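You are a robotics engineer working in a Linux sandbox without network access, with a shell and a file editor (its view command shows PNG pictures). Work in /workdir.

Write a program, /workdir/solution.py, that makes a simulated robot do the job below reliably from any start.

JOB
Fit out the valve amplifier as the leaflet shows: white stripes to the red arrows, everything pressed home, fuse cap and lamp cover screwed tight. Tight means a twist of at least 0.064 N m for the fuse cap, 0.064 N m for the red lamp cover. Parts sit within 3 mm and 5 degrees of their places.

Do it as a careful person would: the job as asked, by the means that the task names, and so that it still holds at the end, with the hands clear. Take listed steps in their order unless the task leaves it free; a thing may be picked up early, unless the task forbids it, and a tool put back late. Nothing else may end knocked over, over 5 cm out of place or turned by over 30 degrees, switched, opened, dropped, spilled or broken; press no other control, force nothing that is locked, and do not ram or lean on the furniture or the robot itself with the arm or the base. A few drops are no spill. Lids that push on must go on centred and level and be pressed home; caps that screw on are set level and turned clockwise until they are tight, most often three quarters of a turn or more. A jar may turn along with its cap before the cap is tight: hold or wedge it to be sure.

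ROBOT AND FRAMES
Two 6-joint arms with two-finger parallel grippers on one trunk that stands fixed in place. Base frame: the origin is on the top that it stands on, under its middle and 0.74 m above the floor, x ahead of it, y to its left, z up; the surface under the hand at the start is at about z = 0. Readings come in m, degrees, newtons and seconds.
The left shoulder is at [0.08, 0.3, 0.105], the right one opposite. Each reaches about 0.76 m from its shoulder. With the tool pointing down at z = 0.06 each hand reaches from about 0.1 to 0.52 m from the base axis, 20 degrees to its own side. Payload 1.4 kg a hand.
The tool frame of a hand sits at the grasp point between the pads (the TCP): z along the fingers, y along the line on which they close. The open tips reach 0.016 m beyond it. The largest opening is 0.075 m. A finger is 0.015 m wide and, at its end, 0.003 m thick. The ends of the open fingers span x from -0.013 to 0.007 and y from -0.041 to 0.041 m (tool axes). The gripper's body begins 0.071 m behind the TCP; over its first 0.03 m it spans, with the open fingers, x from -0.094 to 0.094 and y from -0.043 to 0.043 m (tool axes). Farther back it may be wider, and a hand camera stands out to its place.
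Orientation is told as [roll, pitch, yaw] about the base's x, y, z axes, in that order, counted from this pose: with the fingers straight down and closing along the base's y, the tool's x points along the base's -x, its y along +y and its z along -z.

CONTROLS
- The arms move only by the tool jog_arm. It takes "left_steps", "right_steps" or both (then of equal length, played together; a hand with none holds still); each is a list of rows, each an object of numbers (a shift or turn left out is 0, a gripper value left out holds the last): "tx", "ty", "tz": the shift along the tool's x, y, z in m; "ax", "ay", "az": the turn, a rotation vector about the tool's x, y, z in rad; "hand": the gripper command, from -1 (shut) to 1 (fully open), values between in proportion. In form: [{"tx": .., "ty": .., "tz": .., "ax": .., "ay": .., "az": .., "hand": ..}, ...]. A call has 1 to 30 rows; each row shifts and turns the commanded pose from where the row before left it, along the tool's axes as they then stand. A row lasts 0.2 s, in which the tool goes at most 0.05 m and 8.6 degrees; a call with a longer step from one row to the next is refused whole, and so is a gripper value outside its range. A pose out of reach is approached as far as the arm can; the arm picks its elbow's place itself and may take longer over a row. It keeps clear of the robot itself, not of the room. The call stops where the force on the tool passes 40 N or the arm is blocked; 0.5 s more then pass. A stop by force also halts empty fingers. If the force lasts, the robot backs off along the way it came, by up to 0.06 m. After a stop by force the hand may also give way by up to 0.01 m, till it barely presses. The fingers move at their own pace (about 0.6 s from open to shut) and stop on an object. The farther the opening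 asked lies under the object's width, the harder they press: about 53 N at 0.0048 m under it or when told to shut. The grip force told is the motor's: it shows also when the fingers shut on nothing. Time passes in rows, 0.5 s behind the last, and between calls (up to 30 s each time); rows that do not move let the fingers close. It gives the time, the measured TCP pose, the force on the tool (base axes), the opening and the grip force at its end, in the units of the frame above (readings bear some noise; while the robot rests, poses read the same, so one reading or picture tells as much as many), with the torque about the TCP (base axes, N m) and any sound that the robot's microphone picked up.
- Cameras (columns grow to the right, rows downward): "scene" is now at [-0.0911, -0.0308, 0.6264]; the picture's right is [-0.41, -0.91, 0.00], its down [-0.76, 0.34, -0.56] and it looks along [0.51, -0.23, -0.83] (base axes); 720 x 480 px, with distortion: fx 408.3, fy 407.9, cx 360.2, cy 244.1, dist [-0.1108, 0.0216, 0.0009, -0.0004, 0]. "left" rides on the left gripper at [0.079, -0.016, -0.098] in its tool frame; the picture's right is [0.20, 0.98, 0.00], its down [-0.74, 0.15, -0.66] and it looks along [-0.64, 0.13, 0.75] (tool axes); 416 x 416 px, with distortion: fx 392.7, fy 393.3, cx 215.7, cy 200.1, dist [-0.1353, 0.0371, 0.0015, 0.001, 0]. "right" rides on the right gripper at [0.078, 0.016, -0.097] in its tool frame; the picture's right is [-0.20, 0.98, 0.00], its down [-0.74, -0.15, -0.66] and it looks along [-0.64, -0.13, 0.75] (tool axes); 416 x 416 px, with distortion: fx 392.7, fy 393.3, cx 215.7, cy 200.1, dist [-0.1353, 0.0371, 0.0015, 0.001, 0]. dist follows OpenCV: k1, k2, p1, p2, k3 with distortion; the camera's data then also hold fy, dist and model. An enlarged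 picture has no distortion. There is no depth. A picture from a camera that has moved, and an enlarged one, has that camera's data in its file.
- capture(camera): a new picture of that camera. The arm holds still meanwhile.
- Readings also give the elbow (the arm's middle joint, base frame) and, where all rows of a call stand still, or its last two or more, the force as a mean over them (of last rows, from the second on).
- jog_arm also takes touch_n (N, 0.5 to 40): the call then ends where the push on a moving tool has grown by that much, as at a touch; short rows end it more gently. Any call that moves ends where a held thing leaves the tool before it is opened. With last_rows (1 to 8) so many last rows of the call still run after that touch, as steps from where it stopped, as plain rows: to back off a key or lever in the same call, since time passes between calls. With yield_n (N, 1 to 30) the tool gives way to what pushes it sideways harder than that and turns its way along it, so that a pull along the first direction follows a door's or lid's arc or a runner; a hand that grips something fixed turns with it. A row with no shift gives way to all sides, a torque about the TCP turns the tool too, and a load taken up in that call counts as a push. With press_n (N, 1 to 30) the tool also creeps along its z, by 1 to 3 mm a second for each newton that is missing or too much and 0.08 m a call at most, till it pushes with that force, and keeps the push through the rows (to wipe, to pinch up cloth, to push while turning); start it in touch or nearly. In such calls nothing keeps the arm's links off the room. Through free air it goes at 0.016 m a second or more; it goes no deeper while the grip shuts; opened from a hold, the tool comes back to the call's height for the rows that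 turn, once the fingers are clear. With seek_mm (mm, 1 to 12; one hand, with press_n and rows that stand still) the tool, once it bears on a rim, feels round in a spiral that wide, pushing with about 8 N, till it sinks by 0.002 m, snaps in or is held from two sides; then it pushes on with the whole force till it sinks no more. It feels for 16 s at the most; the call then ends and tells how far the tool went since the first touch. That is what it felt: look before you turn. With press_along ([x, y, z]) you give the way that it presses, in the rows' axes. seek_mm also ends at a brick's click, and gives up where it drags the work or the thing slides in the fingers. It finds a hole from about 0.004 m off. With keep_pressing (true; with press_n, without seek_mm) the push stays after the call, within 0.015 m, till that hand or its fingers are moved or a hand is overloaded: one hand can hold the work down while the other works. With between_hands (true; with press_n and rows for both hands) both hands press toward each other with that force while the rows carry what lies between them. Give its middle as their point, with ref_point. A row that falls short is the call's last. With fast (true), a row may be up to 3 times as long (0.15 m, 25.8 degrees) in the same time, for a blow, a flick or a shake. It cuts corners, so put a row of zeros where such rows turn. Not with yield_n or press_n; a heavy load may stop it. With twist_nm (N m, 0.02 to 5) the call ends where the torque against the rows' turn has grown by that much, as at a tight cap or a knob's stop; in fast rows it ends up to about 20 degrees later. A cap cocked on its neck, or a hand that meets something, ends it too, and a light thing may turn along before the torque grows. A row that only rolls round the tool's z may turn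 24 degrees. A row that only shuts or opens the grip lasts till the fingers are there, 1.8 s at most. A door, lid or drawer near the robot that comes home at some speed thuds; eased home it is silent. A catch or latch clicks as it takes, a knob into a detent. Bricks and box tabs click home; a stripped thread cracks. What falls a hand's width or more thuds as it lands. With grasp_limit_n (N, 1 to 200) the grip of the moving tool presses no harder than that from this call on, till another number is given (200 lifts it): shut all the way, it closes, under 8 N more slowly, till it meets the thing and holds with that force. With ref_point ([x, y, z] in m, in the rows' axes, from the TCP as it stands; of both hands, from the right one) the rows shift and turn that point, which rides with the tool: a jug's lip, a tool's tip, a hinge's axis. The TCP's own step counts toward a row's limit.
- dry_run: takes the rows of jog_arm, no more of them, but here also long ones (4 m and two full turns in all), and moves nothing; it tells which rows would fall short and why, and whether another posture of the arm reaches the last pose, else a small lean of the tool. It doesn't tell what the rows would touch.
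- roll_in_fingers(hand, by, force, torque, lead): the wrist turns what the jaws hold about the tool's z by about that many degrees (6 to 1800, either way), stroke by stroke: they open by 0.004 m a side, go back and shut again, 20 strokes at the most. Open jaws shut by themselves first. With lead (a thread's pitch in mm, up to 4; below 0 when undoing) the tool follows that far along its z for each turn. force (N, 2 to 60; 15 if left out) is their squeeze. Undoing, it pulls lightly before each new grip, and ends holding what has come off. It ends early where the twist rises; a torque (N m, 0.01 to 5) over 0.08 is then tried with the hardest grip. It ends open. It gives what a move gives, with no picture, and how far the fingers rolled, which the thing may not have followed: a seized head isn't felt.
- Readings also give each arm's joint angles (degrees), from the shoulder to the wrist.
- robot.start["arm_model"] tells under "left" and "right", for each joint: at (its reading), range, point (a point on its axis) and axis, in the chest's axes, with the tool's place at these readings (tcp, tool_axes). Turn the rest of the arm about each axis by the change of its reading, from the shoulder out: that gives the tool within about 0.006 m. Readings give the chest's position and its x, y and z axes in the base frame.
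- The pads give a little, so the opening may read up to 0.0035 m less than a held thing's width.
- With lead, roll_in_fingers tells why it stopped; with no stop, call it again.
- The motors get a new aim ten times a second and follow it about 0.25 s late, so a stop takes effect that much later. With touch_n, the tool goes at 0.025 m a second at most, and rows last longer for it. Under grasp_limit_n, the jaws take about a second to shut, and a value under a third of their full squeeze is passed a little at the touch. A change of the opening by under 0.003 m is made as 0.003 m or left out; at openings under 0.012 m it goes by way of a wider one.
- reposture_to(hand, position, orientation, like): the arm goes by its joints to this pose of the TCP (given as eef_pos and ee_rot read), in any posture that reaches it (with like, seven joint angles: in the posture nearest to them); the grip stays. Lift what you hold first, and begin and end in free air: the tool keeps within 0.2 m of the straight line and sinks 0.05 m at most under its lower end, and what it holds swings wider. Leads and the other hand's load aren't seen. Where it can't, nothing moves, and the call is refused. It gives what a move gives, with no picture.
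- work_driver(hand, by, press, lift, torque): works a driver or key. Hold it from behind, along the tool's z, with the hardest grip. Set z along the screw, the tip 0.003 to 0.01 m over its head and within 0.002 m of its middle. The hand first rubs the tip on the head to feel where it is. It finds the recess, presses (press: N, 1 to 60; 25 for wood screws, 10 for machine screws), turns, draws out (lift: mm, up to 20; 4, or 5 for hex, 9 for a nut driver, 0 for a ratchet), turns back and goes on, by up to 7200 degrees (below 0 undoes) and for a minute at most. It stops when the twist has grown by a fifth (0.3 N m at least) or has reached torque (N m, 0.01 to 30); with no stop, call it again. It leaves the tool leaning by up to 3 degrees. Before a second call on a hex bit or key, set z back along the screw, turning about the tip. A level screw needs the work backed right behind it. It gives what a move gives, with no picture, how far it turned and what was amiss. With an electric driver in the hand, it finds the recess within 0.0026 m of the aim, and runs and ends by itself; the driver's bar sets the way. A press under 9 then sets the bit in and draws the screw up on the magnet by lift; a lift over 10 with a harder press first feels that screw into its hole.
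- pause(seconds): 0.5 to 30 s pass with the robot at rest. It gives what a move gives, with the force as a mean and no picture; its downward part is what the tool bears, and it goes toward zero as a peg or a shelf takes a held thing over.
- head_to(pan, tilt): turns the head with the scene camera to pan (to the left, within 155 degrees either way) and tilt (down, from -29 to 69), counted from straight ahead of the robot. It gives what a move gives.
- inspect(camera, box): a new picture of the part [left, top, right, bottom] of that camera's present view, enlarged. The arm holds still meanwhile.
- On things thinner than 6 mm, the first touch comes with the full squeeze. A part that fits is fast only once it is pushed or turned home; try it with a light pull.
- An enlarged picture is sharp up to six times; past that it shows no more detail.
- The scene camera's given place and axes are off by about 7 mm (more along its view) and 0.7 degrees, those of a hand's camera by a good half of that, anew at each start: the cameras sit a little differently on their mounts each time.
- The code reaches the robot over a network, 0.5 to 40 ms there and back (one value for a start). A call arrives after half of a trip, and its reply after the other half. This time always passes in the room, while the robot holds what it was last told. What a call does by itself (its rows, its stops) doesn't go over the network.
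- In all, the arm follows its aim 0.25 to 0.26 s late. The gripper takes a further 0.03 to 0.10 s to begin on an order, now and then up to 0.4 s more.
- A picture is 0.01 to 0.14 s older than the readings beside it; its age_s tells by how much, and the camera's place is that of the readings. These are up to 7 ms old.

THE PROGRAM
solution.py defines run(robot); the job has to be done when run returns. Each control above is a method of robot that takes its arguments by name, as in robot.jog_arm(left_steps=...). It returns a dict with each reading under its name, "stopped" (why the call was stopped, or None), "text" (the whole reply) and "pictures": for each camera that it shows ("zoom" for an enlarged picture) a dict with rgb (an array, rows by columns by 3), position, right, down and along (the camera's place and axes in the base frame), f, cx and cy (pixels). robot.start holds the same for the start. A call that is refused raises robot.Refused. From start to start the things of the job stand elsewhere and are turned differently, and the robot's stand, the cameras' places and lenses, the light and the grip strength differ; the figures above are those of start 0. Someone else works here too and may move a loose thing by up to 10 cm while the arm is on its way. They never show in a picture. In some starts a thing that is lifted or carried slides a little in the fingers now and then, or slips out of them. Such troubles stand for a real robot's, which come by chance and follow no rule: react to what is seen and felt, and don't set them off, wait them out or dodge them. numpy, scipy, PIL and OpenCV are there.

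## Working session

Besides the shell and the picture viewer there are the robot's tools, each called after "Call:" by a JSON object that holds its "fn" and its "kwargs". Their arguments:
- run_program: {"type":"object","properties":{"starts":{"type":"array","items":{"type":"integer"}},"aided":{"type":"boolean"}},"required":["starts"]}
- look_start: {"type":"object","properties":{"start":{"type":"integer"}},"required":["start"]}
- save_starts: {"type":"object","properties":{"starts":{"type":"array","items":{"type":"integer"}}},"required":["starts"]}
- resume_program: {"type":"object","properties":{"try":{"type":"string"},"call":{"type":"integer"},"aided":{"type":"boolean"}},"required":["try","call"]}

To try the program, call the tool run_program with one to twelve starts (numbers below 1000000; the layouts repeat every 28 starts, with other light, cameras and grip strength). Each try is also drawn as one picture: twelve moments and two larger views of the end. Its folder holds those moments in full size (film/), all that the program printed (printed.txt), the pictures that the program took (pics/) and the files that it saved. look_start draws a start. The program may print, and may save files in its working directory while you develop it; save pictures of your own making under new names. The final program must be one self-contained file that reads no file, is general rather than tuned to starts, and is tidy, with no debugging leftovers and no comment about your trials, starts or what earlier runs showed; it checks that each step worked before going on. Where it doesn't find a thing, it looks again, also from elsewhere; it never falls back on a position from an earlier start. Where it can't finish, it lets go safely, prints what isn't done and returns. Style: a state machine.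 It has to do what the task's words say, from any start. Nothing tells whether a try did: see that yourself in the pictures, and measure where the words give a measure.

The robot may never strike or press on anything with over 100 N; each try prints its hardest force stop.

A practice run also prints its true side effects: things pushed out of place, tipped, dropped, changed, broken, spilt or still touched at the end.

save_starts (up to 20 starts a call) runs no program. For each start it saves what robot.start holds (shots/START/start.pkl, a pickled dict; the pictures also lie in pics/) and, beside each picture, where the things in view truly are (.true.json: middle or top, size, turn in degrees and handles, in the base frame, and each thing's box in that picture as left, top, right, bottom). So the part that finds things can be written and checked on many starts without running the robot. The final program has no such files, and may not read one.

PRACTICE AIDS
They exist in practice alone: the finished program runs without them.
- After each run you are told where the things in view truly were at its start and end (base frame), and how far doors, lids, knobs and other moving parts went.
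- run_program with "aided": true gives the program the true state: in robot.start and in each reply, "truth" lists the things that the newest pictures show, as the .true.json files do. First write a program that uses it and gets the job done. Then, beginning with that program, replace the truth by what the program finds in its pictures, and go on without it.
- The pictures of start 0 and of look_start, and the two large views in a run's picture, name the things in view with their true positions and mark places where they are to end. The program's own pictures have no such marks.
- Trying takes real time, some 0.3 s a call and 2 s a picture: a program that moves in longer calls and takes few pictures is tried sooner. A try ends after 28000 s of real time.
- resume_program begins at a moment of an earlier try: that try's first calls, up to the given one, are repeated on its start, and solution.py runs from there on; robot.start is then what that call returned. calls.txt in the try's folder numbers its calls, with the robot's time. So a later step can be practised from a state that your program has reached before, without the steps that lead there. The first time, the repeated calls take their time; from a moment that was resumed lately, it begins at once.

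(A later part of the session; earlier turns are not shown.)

```bash
cd /workdir; cat src/90_job.py; cat dev/wrap.py; cat dev/w_sub.py
```

```text
# ----------------------------------------------------------------------------
# The job
# ----------------------------------------------------------------------------

MOST_SETBACKS, MOST_SETBACKS_OF_SEAT, MOST_LEGS = 40, 8, 90


class State(enum.Enum):
    """Each state is worked by the job's method of that name, which returns the next state."""

    PREPARE = "prepare"
    SURVEY = "survey"
    SEARCH = "search"
    CHOOSE = "choose"
    APPROACH = "approach"
    GRASP = "grasp"
    CARRY = "carry"
    SET_DOWN = "set_down"
    INSERT = "insert"
    FASTEN = "fasten"
    CONFIRM = "confirm"
    RECOVER = "recover"
    FINISH = "finish"
    DONE = "done"


class Job:
    def __init__(self, robot):
        self.rig, self.seats = Rig(robot), leaflet_seats()
        self.bench = self.arms = self.eyes = self.hands = None
        self.seat = self.plan = self.pick = self.place = self.frame = self.goal = None
        self.may_seat, self.calibrated, self.failed_in = False, False, None
        self.setbacks = self.legs = 0

    def run(self):
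        state = State.PREPARE
        while state is not State.DONE:
            try:
                state = getattr(self, state.value)()
            except Trouble as trouble:
                print(f"{state.value}: {trouble}")
                self.setbacks += 1
                self.failed_in = self.failed_in if state is State.RECOVER else state
                state = State.RECOVER if self.setbacks < MOST_SETBACKS else State.FINISH

    @property
    def part(self):
        return self.plan.part

    def future_solids(self, seats):
        return [solid for seat in seats if not seat.done for solid in Part(seat.kind, seat.frame(self.bench.chassis)).solids()]

    def plan_for(self, part, seat):
        return Plan(self.rig.calibration, self.bench, part, [seat], self.future_solids(self.seats))

    # Getting to know the bench

    def prepare(self):
        rig = self.rig
        place = find_chassis(rig.lenses["scene"])
        for y in (0.0, -0.3, 0.3):
            place = place or find_chassis(rig.turn_head(np.array([0.35, y, 0.0])))
        if place is None:
            print("The chassis is nowhere to be seen.")
            return State.FINISH
        rig.calibration.place_chassis(*place)
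        self.bench = Bench(rig.calibration.chassis)
        self.arms = Arms(rig, self.bench)
        self.eyes = Eyes(rig, self.bench, self.arms)
        self.hands = Hands(rig, self.bench, self.arms, self.eyes)
        self.arms.park_both()
        self.eyes.calibrate()
        self.calibrated = True
        return State.SURVEY

    def survey(self):
        self.arms.park_both()
        self.eyes.survey()
        return State.SEARCH

    def search(self):
        wanted = any(self.bench.missing(seat.kind) for seat in self.seats if not seat.done)
        return State.SEARCH if wanted and self.eyes.search() else State.CHOOSE

    # Choosing what to do next

    def choose(self):
        open_seats = [seat for seat in self.seats if not seat.done]
        due = [seat for seat in open_seats if seat.step == open_seats[0].step and seat.setbacks < MOST_SETBACKS_OF_SEAT]
        if not due or self.legs > MOST_LEGS:
            return State.FINISH
        self.seat = min(due, key=lambda seat: (seat.part is None, seat.setbacks // 2))
        if self.seat.part:
            return State.FASTEN
        for part in self.bench.loose():
            if part.sure and not part.safe and self.gets_shut_in(part) and self.move_aside(part):
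                return State.APPROACH
        parts = self.bench.loose(self.seat.kind)
        if not parts:
            self.seat.setbacks += 3
            return State.SURVEY
        choices = []
        for part in parts:
            plan = self.plan_for(part, self.seat)
            pick = plan.pick(True, self.arms.postures())
            if pick and pick.cost < HOPELESS:
                choices.append((pick.cost + part.setbacks + 5 * (not part.sure), plan, pick))
        if choices:
            _, self.plan, self.pick = min(choices, key=lambda choice: choice[0])
            self.may_seat = True
            return State.APPROACH
        self.seat.setbacks += 1
        near = [(min(np.linalg.norm(other.middle - part.middle) for part in parts), other) for other in self.bench.loose()]
        for distance, other in sorted(near, key=lambda entry: entry[0]):
            if 0 < distance < 0.12 and self.move_aside(other):
                return State.APPROACH
        return State.CHOOSE

    def gets_shut_in(self, part):
        """Whether the parts that are fitted before this one would leave no good hold on it; it is asked only once."""
        own = [seat for seat in self.seats if seat.kind is part.kind and not seat.done]
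        part.safe = True
        if not own:
            return False
        before = self.future_solids([seat for seat in self.seats if seat.step <= own[0].step and own != [seat]])
        if gaps(before, part.middle[None] + 0.05 * UP, 0.09, floor=False) > 0.05:
            return False
        ways = Reaches(self.rig.calibration, self.bench.obstacles([part]) + before, part, [rest_of(part)[0]], grasps_of(part.kind), 0.3)
        return ways.cost.min(initial=np.inf) > 1.1

    def move_aside(self, part):
        """Plans to bring a part to a good rest before its turn; returns whether that can be done."""
        self.plan = self.plan_for(part, min((seat for seat in self.seats if seat.kind is part.kind), key=lambda seat: seat.done))
        self.may_seat = False
        self.pick = self.plan.pick(False, self.arms.postures())
        return self.pick is not None and self.pick.cost < HOPELESS

    # One leg of a part's way

    def approach(self):
        """Looks at the part from just short of the hold, until the best hold is the one that the hand is at."""
        rig, arms, part = self.rig, self.arms, self.part
        self.legs += 1
        for _ in range(6):
            self.goal = self.pick.side, joints_for(self.pick.side, self.pick.tool)
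            hovers = part.examined and (part.oriented or part.kind is not SHIELD)
            if not hovers:
                self.eyes.examine(part)
                part.setbacks += part.kind is SHIELD and not part.oriented
            else:
                hover = shifted(self.pick.tool, self.pick.way)
                arms.travel(self.pick.side, joints_for(self.pick.side, hover), self.pick.opening)
                self.eyes.check(part)
            self.pick = self.plan.pick(self.may_seat, arms.postures())
            if self.pick is None:
                raise Trouble(f"there is no hold on the {part.kind.name}")
            step = step_between(rig.tool(arms.side), shifted(self.pick.tool, self.pick.way))
            if hovers and self.pick.side == arms.side and np.linalg.norm(step[:3]) < 0.02 and np.linalg.norm(step[3:]) < 20 * DEG:
                return State.GRASP
        raise Trouble(f"no hold on the {part.kind.name} stays good")

    def grasp(self):
        part, hands = self.part, self.hands
        straight = 0.025 * (part.in_rack or part.in_stand)
        hands.take(part, self.pick)
        hands.lift(straight)
        try:
            self.eyes.look_in_hand()
        except Mistaken:
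            hands.put_back(self.pick)
            part.handled = part.oriented = False
            raise
        return State.CARRY

    def carry(self):
        arms = self.arms
        for self.place, self.frame in itertools.islice(self.plan.puts(arms.side, self.pick.opening, arms.grip, self.may_seat), 12):
            self.goal = arms.side, joints_for(arms.side, self.frame @ inverse(arms.grip))
            for tool in self.hands.lookouts(self.place, self.frame):
                if arms.can_reach(joints_for(arms.side, tool)):
                    arms.travel(arms.side, joints_for(arms.side, tool))
                    return State.SET_DOWN if isinstance(self.place, Rest) else State.INSERT
        raise Trouble(f"there is no place for the {self.part.kind.name} as it is held")

    def set_down(self):
        self.hands.put_down(self.place, self.frame)
        return State.CHOOSE

    def insert(self):
        self.frame = self.hands.insert(self.seat, self.frame)
        self.part.frame = self.frame
        self.hands.let_go()
        return State.CONFIRM

    def confirm(self):
        part, seat = self.part, self.seat
        frame = self.eyes.find_seated(part)
        if "snap" not in self.rig.heard and (frame is None or frame[2, 3] > seat.level + 0.005):
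            print(f"confirm: the {part.kind.name} does not show in its seat")
        seat.part, seat.done, part.fitted = part, seat.kind not in (CAP, COVER), True
        return State.CHOOSE

    def fasten(self):
        rig, arms, part = self.rig, self.arms, self.seat.part
        hold = turning_hold(rig.calibration, self.bench, part)
        if hold is None:
            raise Trouble(f"there is no room to turn the {part.kind.name}")
        pick, arc = hold
        part.shunned.append((pick.side, joints_for(pick.side, pick.tool)))
        arms.travel(pick.side, joints_for(pick.side, shifted(pick.tool, pick.way)), pick.opening)
        frame = self.eyes.find_seated(part)
        shift = 0 * UP if frame is None else (frame[:3, 3] - part.frame[:3, 3]) * (1, 1, 0)
        pick.tool = shifted(pick.tool, shift)
        self.hands.screw_tight(part, pick, shifted(arc, shift))
        self.eyes.find_seated(part)
        self.seat.done = True
        return State.CHOOSE

    # When something has not worked

    def recover(self):
        rig, arms, hands = self.rig, self.arms, self.hands
        if not self.calibrated:
            return State.PREPARE if self.setbacks < 3 else State.FINISH
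        if self.failed_in in (State.SURVEY, State.SEARCH, State.CHOOSE):
            return State.CHOOSE
        if self.failed_in is State.FASTEN:
            self.seat.setbacks += 1
            rig.set_fingers(arms.side, max(hands.opening, rig.width(arms.side)))
            hands.back_off(self.seat.part)
            return State.CHOOSE
        part = self.part
        if self.goal:
            part.shunned.append(self.goal)
            part.setbacks += 1
            self.seat.setbacks += self.may_seat
        self.goal = None
        if hands.holds():
            if self.failed_in in (State.SET_DOWN, State.INSERT):
                arms.follow()
                hands.lift(max(self.frame[2, 3] + self.place.lift - part.frame[2, 3], 0.002))
            self.may_seat &= part.setbacks % 2 == 1
            self.failed_in = State.CARRY
            return State.CARRY
        if arms.held:
            self.eyes.give_up(arms.held)
            arms.held = None
        if self.failed_in is not State.APPROACH:
            rig.set_fingers(arms.side, hands.opening)
            hands.back_off(part)
        part.examined = False
        return State.SEARCH

    def finish(self):
        try:
            if self.hands and self.hands.holds():
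                self.may_seat = False
                self.carry()
                self.set_down()
            if self.arms:
                self.arms.park_both()
        except Trouble as trouble:
            print(f"finish: {trouble}")
        for seat in self.seats:
            if not seat.done:
                print(f"Not done: step {seat.step}, a {seat.kind.name}.")
        return State.DONE


def run(robot):
    Job(robot).run()
"""Dev harness: logs states, saves annotated pictures and a record of looks."""
import sys,time,pickle,warnings,traceback,os; sys.path.insert(0,'/workdir/dev'); warnings.simplefilter('ignore')
import sol
from sol import *
np.set_printoptions(precision=1,suppress=True,linewidth=220)
_f=open('log.txt','w'); _t=time.time(); J=[None]; TR=[[]]; TC=[None]; N=[0]; LIMIT=[1500]
def L(*a): print('%4.0f'%(J[0].rig.reply['clock'] if J[0] else 0),*a,file=_f,flush=True)
def extra(r): return ' | '.join(l for l in r['text'].split('\n') if not l.startswith(('left_','right_','chest','head','clock','left joints','right joints','truth')))
def around(obj,name,after=None,before=None):
    f=getattr(obj,name)
    def g(*a,**k):
        s=before(*a,**k) if before else None
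        r=f(*a,**k)
        if after: after(r,s,*a,**k)
        return r
    setattr(obj,name,g)
def ch(p): return apply(inverse(J[0].bench.chassis),p)*1000
def truth_of(part):
    if TC[0] is None or J[0].bench is None: return None
    G=J[0].bench.chassis@inverse(TC[0]); T=[(apply(G,t['centre']),t) for t in TR[0] if t['name']==part.kind.name and 'centre' in t]
    if not T: return None
    c,t=min(T,key=lambda e:np.linalg.norm(e[0]-part.middle)); return c,wrap(t.get('yaw',0)*DEG+heading(G[:3,0])),t.get('tilt')
def vs(part):
    t=truth_of(part)
    return '' if t is None else 'err %s tyaw %.0f/%.0f ttilt %s'%((part.middle-t[0])*1000,t[1]/DEG,heading(part.frame[:3,0 if part.stands else 2])/DEG,t[2])
def line(im,p,pts,col,closed=False):
    px=p.project(pts)
    if px.min()>-3000: cv2.polylines(im,[np.round((px*2+.5)*16).astype(np.int32)],closed,col,1,cv2.LINE_AA,4)
def outline(im,p,kind,frame,col):
    for h in (0,kind.length) if not kind.stripe else (.002,.014,.033,kind.length):
        line(im,p,apply(frame,kind.radius_at(h)*circle(24)+h*UP),col,True)
    if kind.stripe: line(im,p,apply(frame,[(.0143,0,.012),(.0143,0,.016)]),(0,0,255))
def shot(tag,sight,part,**k):
    N[0]+=1; p=sight.picture; im=cv2.resize(p.rgb[...,::-1].copy(),None,fx=2,fy=2,interpolation=cv2.INTER_CUBIC)
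    outline(im,p,part.kind,part.frame,(0,255,0)); cv2.putText(im,'%d %s %s'%(N[0],tag,part.kind.name),(5,22),0,.7,(0,255,255),2)
    os.makedirs('m',exist_ok=True); cv2.imwrite('m/%03d.jpg'%N[0],im); rig=J[0].rig; B=J[0].bench
    d=dict(p.__dict__); d['rgb']=cv2.imencode('.png',p.rgb)[1]
    pickle.dump(dict(tag=tag,pic=d,kind=part.kind.name,frame=part.frame,truth=truth_of(part),gains=J[0].eyes.gains[p.camera],joints={s:rig.joints(s) for s in SIDES},width={s:rig.width(s) for s in SIDES},
      chassis=B.chassis,rack=B.rack,tray=B.tray,leaflet=B.leaflet,parts=[(q.kind.name,q.frame,q.quality,q.fitted) for q in B.parts if q is not part],**k),open('m/%03d.pkl'%N[0],'wb'))
    return '#%d'%N[0]
def harness(robot,steps=None,kinds=None):
    job=Job(robot); J[0]=job; rig=job.rig
    if steps:
        for s in job.seats: s.done=s.step not in steps or bool(kinds and s.kind not in kinds)
    def jogged(side,joints,*a,**k): Q['jog']=np.reshape(joints,(-1,6))
    around(rig,'jog',before=jogged)
    def called(r,s,control,**k):
        if 'truth' in r and control in('capture','inspect'):
            TR[0]=r['truth']
            for t in r['truth']:
                if t['name']=='amplifier chassis': TC[0]=flat_pose(*t['centre'][:2],(t['yaw']+90)*DEG)@pose(place=(-.0045,.002,0))
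        if r.get('stopped') or 'heard' in r['text'] or 'out of reach' in r['text']: L('   !',control,extra(r)[:300])
        if 'out of reach' in r['text'] and control=='jog_arm': L('     rows',np.round(Q['jog'][::3]/DEG).astype(int).tolist())
    around(rig,'call',called)
    for st in State:
        if st is State.DONE: continue
        def make(st,f):
            def g():
                t=time.process_time()
                if rig.reply['clock']>LIMIT[0] and st is State.CHOOSE: L('TIME LIMIT'); return State.FINISH
                if rig.reply['clock']>LIMIT[0]+150: raise RuntimeError('time limit')
                try: r=f()
                except Trouble as e: L('TROUBLE in',st.value,':',e); raise
                B=job.bench; x=''
                if st in(State.SURVEY,State.SEARCH): x=str([(k.name,int(B.missing(k))) for k in KINDS if B.missing(k)])+' unseen %d'%len(job.eyes.unseen)
                if st is State.CHOOSE and r is State.APPROACH: x='=== %s at %s stands %d may_seat %d cost %.1f %s'%(job.part.kind.name,ch(job.part.middle),job.part.stands,job.may_seat,job.pick.cost,job.pick.side)
                if st is State.CARRY: x='-> %s %s'%('SEAT' if isinstance(job.place,Seat) else 'hole' if isinstance(job.place,Hole) else 'stand' if job.frame[2,2]>.8 else 'lay',ch(job.frame[:3,3]))+' toolz %s'%(rig.tool(job.arms.side)[:3,2]*100)
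                L(st.value,'cpu %.1f'%(time.process_time()-t),x); return r
            return g
        setattr(job,st.value,make(st,getattr(job,st.value)))
    def refitted(r,s,sight,bench,part,*a):
        if sight.picture.camera!='scene' and job.plan and part is job.part: L('   check',shot('check',sight,part,prior=s),'q %.2f'%r,'moved',(part.frame[:3,3]-s[:3,3])*1000,'stripe',int(part.stripe_seen),'or',int(part.oriented),vs(part))
    around(sol,'refit',refitted,lambda sight,bench,part,*a:part.frame.copy())
    Q={}
    _fs=sol.find_stripe
    def held(r,s,sight,part,tool):
        Q.update(held=r)
        if r<.5*part.kind.least: L('   MISTAKEN',shot('hand',sight,part,prior=part.frame,level=None),'q %.2f'%r,vs(part))
    around(sol,'fit_held',held); around(sol,'find_stripe',lambda r,s,*a:Q.update(stripe=r))
    around(Eyes,'register',lambda r,s,*a:Q.update(reg=r))
    around(Eyes,'give_up',lambda r,s,e,part:L('   GIVE UP',part.kind.name,ch(part.middle)))
    around(rig.calibration,'take_in_level',lambda r,s,p,point,level:L('   level %.1f'%((point[2]-level)*1000),'->',(apply(r,point)-point)*1000))
    def looked(r,s,eyes,target=None,level=None):
        part=eyes.arms.held; d=step_between(s,eyes.arms.grip)
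        L('   inhand',shot('hand',r,part,prior=rig.tool(eyes.arms.side)@s,level=level),'q %.2f'%Q['held'],'reg',Q['reg'],'stripe',int(Q.get('stripe',0)),'d',d[:3]*1000,d[3:]/DEG,'foot',ch(part.frame[:3,3]),vs(part))
    around(Eyes,'look_in_hand',looked,lambda eyes,*a,**k:eyes.arms.grip.copy())
    around(Eyes,'find_holder',lambda r,s,eyes,sight,kind,place:L('   holder',ch(r),'d',(r-place)*1000))
    def racked(r,s,sight,rack,reach):
        if sight.picture.camera!='scene': L('   rack n',r[1],'d',(r[0][:2,3]-rack[:2,3])*1000,'%.1f'%(heading((inverse(rack)@r[0])[:3,0])/DEG))
    around(sol,'fit_rack',racked)
    if 0: around(Descent,'sink',lambda r,s,d,depth,*a:L('   sink %.1f from'%(depth*1000),s,'miss',d.miss()*1000,'at',ch(apply(rig.tool(d.side),d.point)),'F',rig.force(d.side)),lambda d,*a:d.miss()*1000)
    around(rig,'push',lambda r,s,side,point,force:L('   push',force,'foot',ch(apply(rig.tool(side),point)),'F',rig.force(side)))
    around(Hands,'take',lambda r,s,h,part,pick:L('   take w %.1f'%(h.width*1000),'miss',step_between(pick.tool,rig.tool(pick.side))[:3]*1000,'F',rig.force(pick.side),'g',rig.reply[pick.side+'_grasp_force']))
    around(sol,'fit_near',lambda r,s,sight,*a:Q.update(near=r,sight=sight))
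    def confirmed(r,s,eyes,part):
        f,m=Q['near']; x=''; p=Part(part.kind,f.copy())
        if part.kind.stripe: x='stripe %d %.1f'%(_fs(Q['sight'],p),wrap(heading(p.frame[:3,0])-heading(job.bench.chassis[:3,0])-np.pi)/DEG)
        t=truth_of(part)
        if t and part.kind.stripe: x+=' TRUEYAW %.1f'%(wrap(t[1]-heading(job.bench.chassis[:3,0]))/DEG)
        L('   CONFIRM',shot('confirm',Q['sight'],p,prior=part.frame),part.kind.name,'q %.2f'%m,'d',(f[:3,3]-part.frame[:3,3])*1000,'tilt %.1f'%(np.arccos(f[2,2])/DEG),vs(part),x)
    around(Eyes,'find_seated',confirmed)
    foot=lambda:ch(apply(rig.tool(job.arms.side),job.arms.grip[:3,3]))
    around(Hands,'slide_in',lambda r,s,h,place,frame,way:L('   slide',way,'->',r,'foot',foot(),'aim',ch(frame[:3,3])))
    around(Hands,'lower_in',lambda r,s,h,place,frame,again:L('   lower ->',r,'foot',foot(),'aim',ch(frame[:3,3])))
    def stroked(r,s,side,joints,*a,**k):
        if 'twist_nm' in k: L('   stroke of',len(joints),'at',int(np.argmin(sweep(joints,rig.joints(side)))),'T',np.array(r[side+'_ft_torque'])*100,'F',rig.force(side),'w',rig.width(side),'z %.1f'%(rig.tool(side)[2,3]*1000))
    around(rig,'jog',stroked)
    return job
def go(job):
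    try: job.run()
    except Exception: L(traceback.format_exc()); print('CRASH')
    L('END real %.0f cpu %.0f'%(time.time()-_t,time.process_time()))
import sys; sys.path.insert(0,'/workdir/dev')
from wrap import *
def probe(robot):
    rig=Rig(robot); rng=np.random.default_rng(0); B=Bench(flat_pose(.345,-.1,0)); arms=Arms(rig,B); B.obstacles=lambda w=(): trunk_solids(); arms.park_both(); out=[]; own=sol.own_arm_gaps
    for side,st,n in (('right',[0,10,110,60,90,0],170),('left',[75,25,80,65,90,0],60)):
        sol.own_arm_gaps=own; arms.travel(side,np.array(st)*DEG); here=rig.commanded[side]
        sol.own_arm_gaps=lambda s,j:np.ones(len(np.reshape(j,(-1,6))))
        for P in ((.14,-.32,.008),(.11,-.38,0),(.13,-.29,.008),(.13,-.35,.008),(.15,-.28,.008)):
            part=Part(KNOB,pose(place=P)); ts=TightSpot(rig.calibration,trunk_solids()+[box(pose(),(0,-.6,-.1),(.5,0,P[2]))],part,side,PARK)
            v=rng.uniform(ts.low,ts.high,(40000,7)); room=np.concatenate([ts.rate(x)[1] for x in np.split(v,10)]); v=v[room>.001]
            if not len(v): continue
            T=ts.holds(v)[0]; q=joints_for(side,T); g=own(side,q); o=np.argsort(-g-rng.normal(size=len(g))*.01)[:n]
            for k in o:
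                qs=np.linspace(joints_for(side,here),q[k],5)[1:]; ps=tool_pose(side,qs); steps=step_between(np.concatenate([here[None],ps[:-1]]),ps)
                try: r=robot.dry_run(**{side+'_steps':[dict(zip(ROW_KEYS,map(float,s))) for s in steps]})['text']
                except robot.Refused as e: r='REFUSED '+str(e)
                out.append((side,qs,P,r,v[k]))
    pickle.dump(out,open('hard.pkl','wb'))
def run(robot):
    sol.MOST_SETBACKS=12; n=int(os.getcwd().split('start')[-1]); LIMIT[0]=520
    if n==1: return probe(robot)
    go(harness(robot,steps={2:(2,3),9:(4,5),4:(6,7),21:(8,)}[n]))
```

```bash
cd /workdir; cat src/80_eyes.py
```

```text
# ----------------------------------------------------------------------------
# Moving the arms about, and looking
# ----------------------------------------------------------------------------

class Arms:
    """Moves one arm at a time among all that is known, with the other one parked."""

    def __init__(self, rig, bench):
        self.rig, self.bench = rig, bench
        self.side, self.held, self.grip = "right", None, None
        self.unexplored = [box(bench.chassis, (-0.2, -0.6, -0.1), (0.5, 0.6, 0.11))]

    def router(self, side, opening):
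        on_tool, other = hand_spheres(side, opening), other_side(side)
        if self.held and side == self.side:
            spheres = self.held.spheres()
            on_tool = np.vstack([on_tool, np.column_stack([apply(self.grip, spheres[:, :3]), spheres[:, 3]])])
        return Router(side, self.bench.obstacles([self.held]) + self.unexplored + idle_arm(other, self.rig.joints(other)), on_tool)

    def move(self, side, goal, opening=None):
        router = self.router(side, min(self.rig.width(side), opening or FULL_OPENING))
        self.rig.jog(side, router.rows(router.route(self.rig.joints(side), goal)), opening, fast=True)
        self.rig.relax(side)

    def park(self, side):
        if sweep(self.rig.joints(side), PARK) > 1:
            self.move(side, PARK)

    def park_both(self):
        for side in (self.side, other_side(self.side)):
            self.park(side)

    def can_reach(self, goal):
        try:
            self.router(self.side, self.rig.width(self.side)).route(self.rig.joints(self.side), goal)
        except Trouble:
            return False
        return True

    def travel(self, side, goal, opening=None):
        self.park(other_side(side))
        self.side = side
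        self.move(side, goal, opening)

    def postures(self):
        return {side: self.rig.joints(side) for side in SIDES}

    def follow(self):
        """Brings the held part's pose up to date; returns the tool's."""
        tool = self.rig.tool(self.side)
        self.held.frame = tool @ self.grip
        return tool

    def views(self, side, point, distances):
        """Postures in which the hand's camera looks at a point from clear air, and its poses there."""
        swing, slope, roll, distance = (grid.ravel() for grid in np.meshgrid(
            heading(circle(18)), np.array([5, 20, 35, 48]) * DEG, heading(circle(18)), distances))
        turns = axis_turn(2, swing) @ axis_turn(1, slope) @ axis_turn(2, roll) @ TOOL_DOWN
        cameras = pose(turns, point + distance[:, None] * (0.12 * turns[..., 1] - turns[..., 2]))
        joints = joints_for(side, cameras @ inverse(self.rig.calibration.mount(side)))
        good = np.flatnonzero(joint_margin(joints) > 6 * DEG)
        good = good[empty_hand(side, FULL_OPENING, self.bench.obstacles() + self.unexplored).gaps(joints[good]) > 0.025]
        return joints[good], cameras[good]


class Eyes:
    """Keeps the bench and the calibration up to date from pictures."""

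    def __init__(self, rig, bench, arms):
        self.rig, self.bench, self.arms = rig, bench, arms
        self.gains = {camera: np.ones(3) for camera in rig.lenses}
        self.unseen = np.zeros((0, 3))

    def screens(self, camera, without=(), fixtures=None):
        rig, solids = self.rig, list(self.bench.fixtures() if fixtures is None else fixtures)
        solids += [solid for part in self.bench.parts if part.sure and part not in without for solid in part.solids()]
        solids += [solid for side in SIDES if side != camera for solid in arm_solids(side, rig.joints(side))]
        fingers = [corners for side in SIDES for corners in finger_corners(rig.tool(side), rig.width(side))]
        return Screens([solid.corners() for solid in solids] + fingers)

    def sight(self, picture, without=(), fixtures=None):
        screens = self.screens(picture.camera, without, fixtures)
        gains = white_balance(picture, self.bench.chassis, screens)
        if gains is not None:
            self.gains[picture.camera] = gains
        return Sight(picture, self.gains[picture.camera], screens)

    def register(self, picture, reach):
        """Takes in the marks of the chassis that a picture shows; returns how many."""
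        return self.rig.calibration.take_in(picture, self.screens(picture.camera), reach)

    # Calibrating

    def calibrate(self):
        rig, bench = self.rig, self.bench
        rig.turn_head(bench.chassis[:3, 3])
        corners = apply(bench.chassis, [(x, y, DECK_Z) for x in (-0.09, 0.09) for y in (-0.17, 0.17)])
        if not self.register(rig.look_closely("scene", corners), 0.025):
            raise Trouble("the chassis does not show clearly")
        for side in SIDES:
            bench.move_chassis(rig.calibration.chassis)
            self.calibrate_arm(side)
        rig.calibration.fix_chassis()
        bench.move_chassis(rig.calibration.chassis)

    def calibrate_arm(self, side):
        """Looks at the chassis in postures that differ as much as they can."""
        rig, used, pictures, good = self.rig, [], [], 0
        for y in (0.1, -0.1, 0.05, -0.05, 0.0, 0.1, -0.1, 0.05, -0.05):
            joints, cameras = self.arms.views(side, apply(self.bench.chassis, (0, y + 0.03 * SIDES[side], DECK_Z)), (0.22, 0.28, 0.36))
            if len(joints) and good < 5:
                novelty = np.min([np.minimum(abs(joints - before)[:, 3:], 50 * DEG).sum(1) for before in used], 0) if used else 0
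                best = np.argmin(8 * cameras[:, 2, 3] + 4 * cameras[:, 2, 2] + sweep(joints, rig.joints(side)) / 10 - novelty / (30 * DEG))
                used.append(joints[best])
                self.arms.travel(side, joints[best], FULL_OPENING)
                pictures.append(rig.look(side))
                good += self.register(pictures[-1], 0.025) > 0
        self.arms.park(side)
        rig.calibration.take_in_fingertips(pictures + [rig.look(side)], rig.width(side))
        if good < 2:
            raise Trouble(f"the {side} hand's camera does not find the chassis")

    # Finding parts

    def survey(self):
        """Goes over the whole mat with the head's camera."""
        rig, bench, wide, tiles = self.rig, self.bench, [], []
        for y in np.arange(-0.39, 0.6, 0.225):
            wide.append(rig.turn_head(apply(bench.chassis, (0, y, 0))))
            for x in (-0.23, 0, 0.24):
                tile = rig.look_closely("scene", apply(bench.chassis, [(x + u, y + v, 0.02) for u in (-0.12, 0.12) for v in (-0.113, 0.113)]), 0.05)
                if tile:
                    self.register(tile, 0.012)
                    tiles.append(tile)
        rig.calibration.head_moved()
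        for picture in wide + tiles:
            rig.calibration.locate(picture)
        sights = [self.sight(picture, fixtures=bench.fixtures()[:-4]) for picture in wide + tiles]
        bench.rack = fit_outline(sights, bench.rack, board_outline(RACK_HALF, RACK_TOP), "wood")
        bench.tray = fit_outline(sights, bench.tray, board_outline(TRAY_HALF, TRAY_TOP), "wood")
        bench.leaflet = fit_outline(sights, bench.leaflet, leaflet_outline, "pale")
        sights, screens = sights[len(wide):], self.screens("scene")
        for sight in sights:
            sight.screens = screens
        bench.rack = max((fit_rack(sight, bench.rack, 0.008) for sight in sights), key=lambda fit: fit[1])[0]
        self.arms.unexplored, self.unseen = [], bench.ground_cells()
        self.take_stock(sights)

    def take_stock(self, sights):
        """Adds the missing parts that show to the bench, in the place of doubtful ones, and strikes off the ground that was seen."""
        bench = self.bench
        bench.parts = [part for part in bench.parts if part.sure or not any(sight.sees(part.middle) for sight in sights)]
        fuse = find_fuse(sights, bench) if bench.missing(FUSE) else None
        bench.parts += [fuse] if fuse else []
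        kinds = KINDS
        while kinds:
            found = [part for part in find_parts(sights, bench, [kind for kind in kinds if bench.missing(kind) > 0])
                     if not any(overlap(part, other) or overlap(other, part) for other in bench.parts)]
            bench.parts += found
            kinds = [kind for kind in KINDS if any(part.kind is kind and part.sure for part in found)]
        ranked = sorted(bench.parts, key=lambda part: -part.quality - part.fitted)
        bench.parts = [part for kind in KINDS for part in [part for part in ranked if part.kind is kind][:kind.count]]
        for sight in sights:
            pixels = sight.picture.project(self.unseen)
            bare = (sight.share(pixels, COLOURS.index("ground")) > 0.6) | (sight.picture.camera != "scene")
            self.unseen = self.unseen[~(bare & sight.picture.holds(pixels, 25) & sight.sees(self.unseen))]

    def review(self, picture, chosen=None):
        """Measures the loose parts that a hand's picture shows whole, gives up those that are gone, and takes in new ones."""
        sight = self.sight(picture)
        for part in self.bench.loose():
            sight.screens = self.screens(picture.camera, [part])
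            whole = sight.sees(part.corners() + 0.002 * UP).mean() > 0.8 and picture.scale_at(part.middle) < 0.0009
            if part is chosen or whole and not part.examined and not part.in_rack:
                met = refit(sight, self.bench, part)
                part.quality = max(met, part.quality)
                if met < DOUBTFUL * part.kind.least:
                    self.give_up(part)
        sight.screens = self.screens(picture.camera)
        self.take_stock([sight])

    def give_up(self, part):
        """Strikes a part off the bench and marks the ground round it to be searched."""
        self.bench.parts.remove(part)
        cells = self.bench.ground_cells()
        far = np.linalg.norm(self.unseen - part.middle, axis=1) >= 0.13
        self.unseen = np.vstack([self.unseen[far], cells[np.linalg.norm(cells - part.middle, axis=1) < 0.13]])

    def search(self):
        """Looks with a hand's camera at the likeliest ground not yet seen; returns whether there was any."""
        rig, bench = self.rig, self.bench
        sure = [solid for part in bench.parts if part.sure for solid in part.solids()]
        while len(self.unseen):
            weights = bench.chance_of_parts(self.unseen) * (gaps(sure, self.unseen[:, None], 0.006, floor=False) > 0)
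            for part in bench.parts:
                weights += (not part.sure) * 5 * (np.linalg.norm(self.unseen - part.middle, axis=1) < 0.025)
            apart = np.linalg.norm(self.unseen[:, None] - self.unseen, axis=-1)
            centre = np.argmax((apart < 0.07) @ weights)
            if weights[apart[centre] < 0.07].sum() < 2:
                break
            target, near, choices = self.unseen[centre], apart[centre] < 0.16, []
            screens = Screens([solid.corners() for solid in bench.fixtures() + sure])
            for side in SIDES:
                joints, cameras = self.arms.views(side, target, (0.24, 0.32))
                effort = sweep(joints, rig.joints(side)) / 60 + 0.1 * (side != self.arms.side)
                for index in np.argsort(effort + cameras[:, 2, 2])[:120:2]:
                    pixels = rig.lenses[side].project(self.unseen[near], cameras[index])
                    shows = rig.lenses[side].holds(pixels, 30) & (pixels[:, 1] < 280) & ~screens.hide(cameras[index, :3, 3], self.unseen[near])
                    choices.append((weights[near] @ shows * np.exp(-effort[index]), side, joints[index]))
            gain, side, joints = max(choices, key=lambda choice: choice[0], default=(0, None, None))
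            if gain > 1:
                self.arms.travel(side, joints, FULL_OPENING)
                picture = rig.look(side)
                self.register(picture, 0.008)
                self.review(picture)
                self.unseen = self.unseen[np.linalg.norm(self.unseen - target, axis=1) > 0.02]
                return True
            self.unseen = self.unseen[apart[centre] > 0.04]
        return False

    # Looking at one part

    def look_with_hand(self):
        picture = self.rig.look(self.arms.side)
        self.register(picture, 0.008)
        return picture

    def examine(self, part):
        """Measures a part from a clear view of its side, and of its end if that tells which way round it is."""
        rig, choices = self.rig, []
        screens, slant = Screens([solid.corners() for solid in self.bench.obstacles([part])]), 0.6 if part.kind is SHIELD else 0.0
        for side, distances in itertools.product(SIDES, ((0.2, 0.26), (0.33, 0.4))):
            joints, cameras = self.arms.views(side, part.middle, distances)
            facing = unit(cameras[:, :3, 3] - part.middle) @ part.frame[:3, 2]
            costs = sweep(joints, rig.joints(side)) / 15 + (side != self.arms.side) + 4 * np.maximum(abs(abs(facing) - slant), 0.3 - slant / 3)
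            for index in np.argsort(costs)[:40]:
                hidden = screens.hide(cameras[index, :3, 3], part.corners() + 0.002 * UP).mean()
                choices.append((costs[index] + 10 * hidden + 15 * distances[0], side, joints[index]))
        if choices:
            _, side, joints = sorted(choices, key=lambda choice: choice[0])[min(7 * part.setbacks, len(choices) - 1)]
            self.arms.travel(side, joints, FULL_OPENING)
            self.review(self.look_with_hand(), part)
        if part not in self.bench.parts:
            raise Trouble(f"no {part.kind.name} shows where it was expected")
        part.examined = True

    def check(self, part):
        """Measures a part once more from just short of the hold on it."""
        bench, picture = self.bench, self.look_with_hand()
        sight = self.sight(picture, [part])
        if part.in_rack:
            bench.rack = fit_rack(sight, bench.rack, 0.008)[0]
        met = refit(sight, bench, part, 0.002)
        if met < DOUBTFUL * part.kind.least:
            part.examined = False
            raise Trouble(f"the {part.kind.name} does not show from above the hold")
        foot, axis = bench.rested(part.kind, part.middle, part.frame[:3, 2])
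        if met > part.kind.least:
            part.frame = self.rig.calibration.take_in_level(picture, part.middle, foot[2] + axis[2] * part.kind.length / 2) @ part.frame

    def look_in_hand(self, target=None, level=None):
        """Measures how the part sits between the fingers, with its foot on the level if that is known.

        Returns the sight, which also takes in the target.
        """
        arms, rig, part = self.arms, self.rig, self.arms.held
        arms.follow()
        picture = self.look_with_hand()
        tool = arms.follow()
        if part.kind.length < 0.05:
            picture = rig.look_closely(arms.side, np.vstack([part.corners()] + ([] if target is None else [target])), 0.008) or picture
        sight = self.sight(picture, [part])
        if fit_held(sight, part, tool) < 0.5 * part.kind.least:
            raise Mistaken(f"what the fingers hold does not look like the {part.kind.name}")
        if level is not None:
            ray = part.frame[:3, 3] - sight.eye
            part.frame = shifted(part.frame, ray * np.clip((level - part.frame[2, 3]) / ray[2], -0.015, 0.015))
        if part.kind.stripe:
            find_stripe(sight, part)
        arms.grip = inverse(tool) @ part.frame
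        sight.screens = self.screens(arms.side, fixtures=[])
        return sight

    def find_holder(self, sight, kind, place):
        """Where the foot of a holder on the deck shows."""
        frame, met = fit_edges(sight, kind, pose(place=place), place, 0.0018 * np.eye(6)[:2])
        return frame[:3, 3] if met > DOUBTFUL * kind.least else place

    def find_seated(self, part):
        """The pose of a part in its seat as the hand's camera shows it from close by, or None where no such part shows."""
        rig, picture = self.rig, self.look_with_hand()
        if part.kind.length < 0.05:
            picture = rig.look_closely(self.arms.side, part.corners(), 0.015) or picture
        sight = self.sight(picture, [part])
        moves = np.diag([0.001, 0.001, 0.002, 2 * DEG, 2 * DEG, 0])
        frame, met = fit_near(sight, part.kind, part.frame, part.frame[:3, 3], moves, np.outer((2, 4), np.eye(6)[2]))
        return frame if met > DOUBTFUL * part.kind.least else None
```

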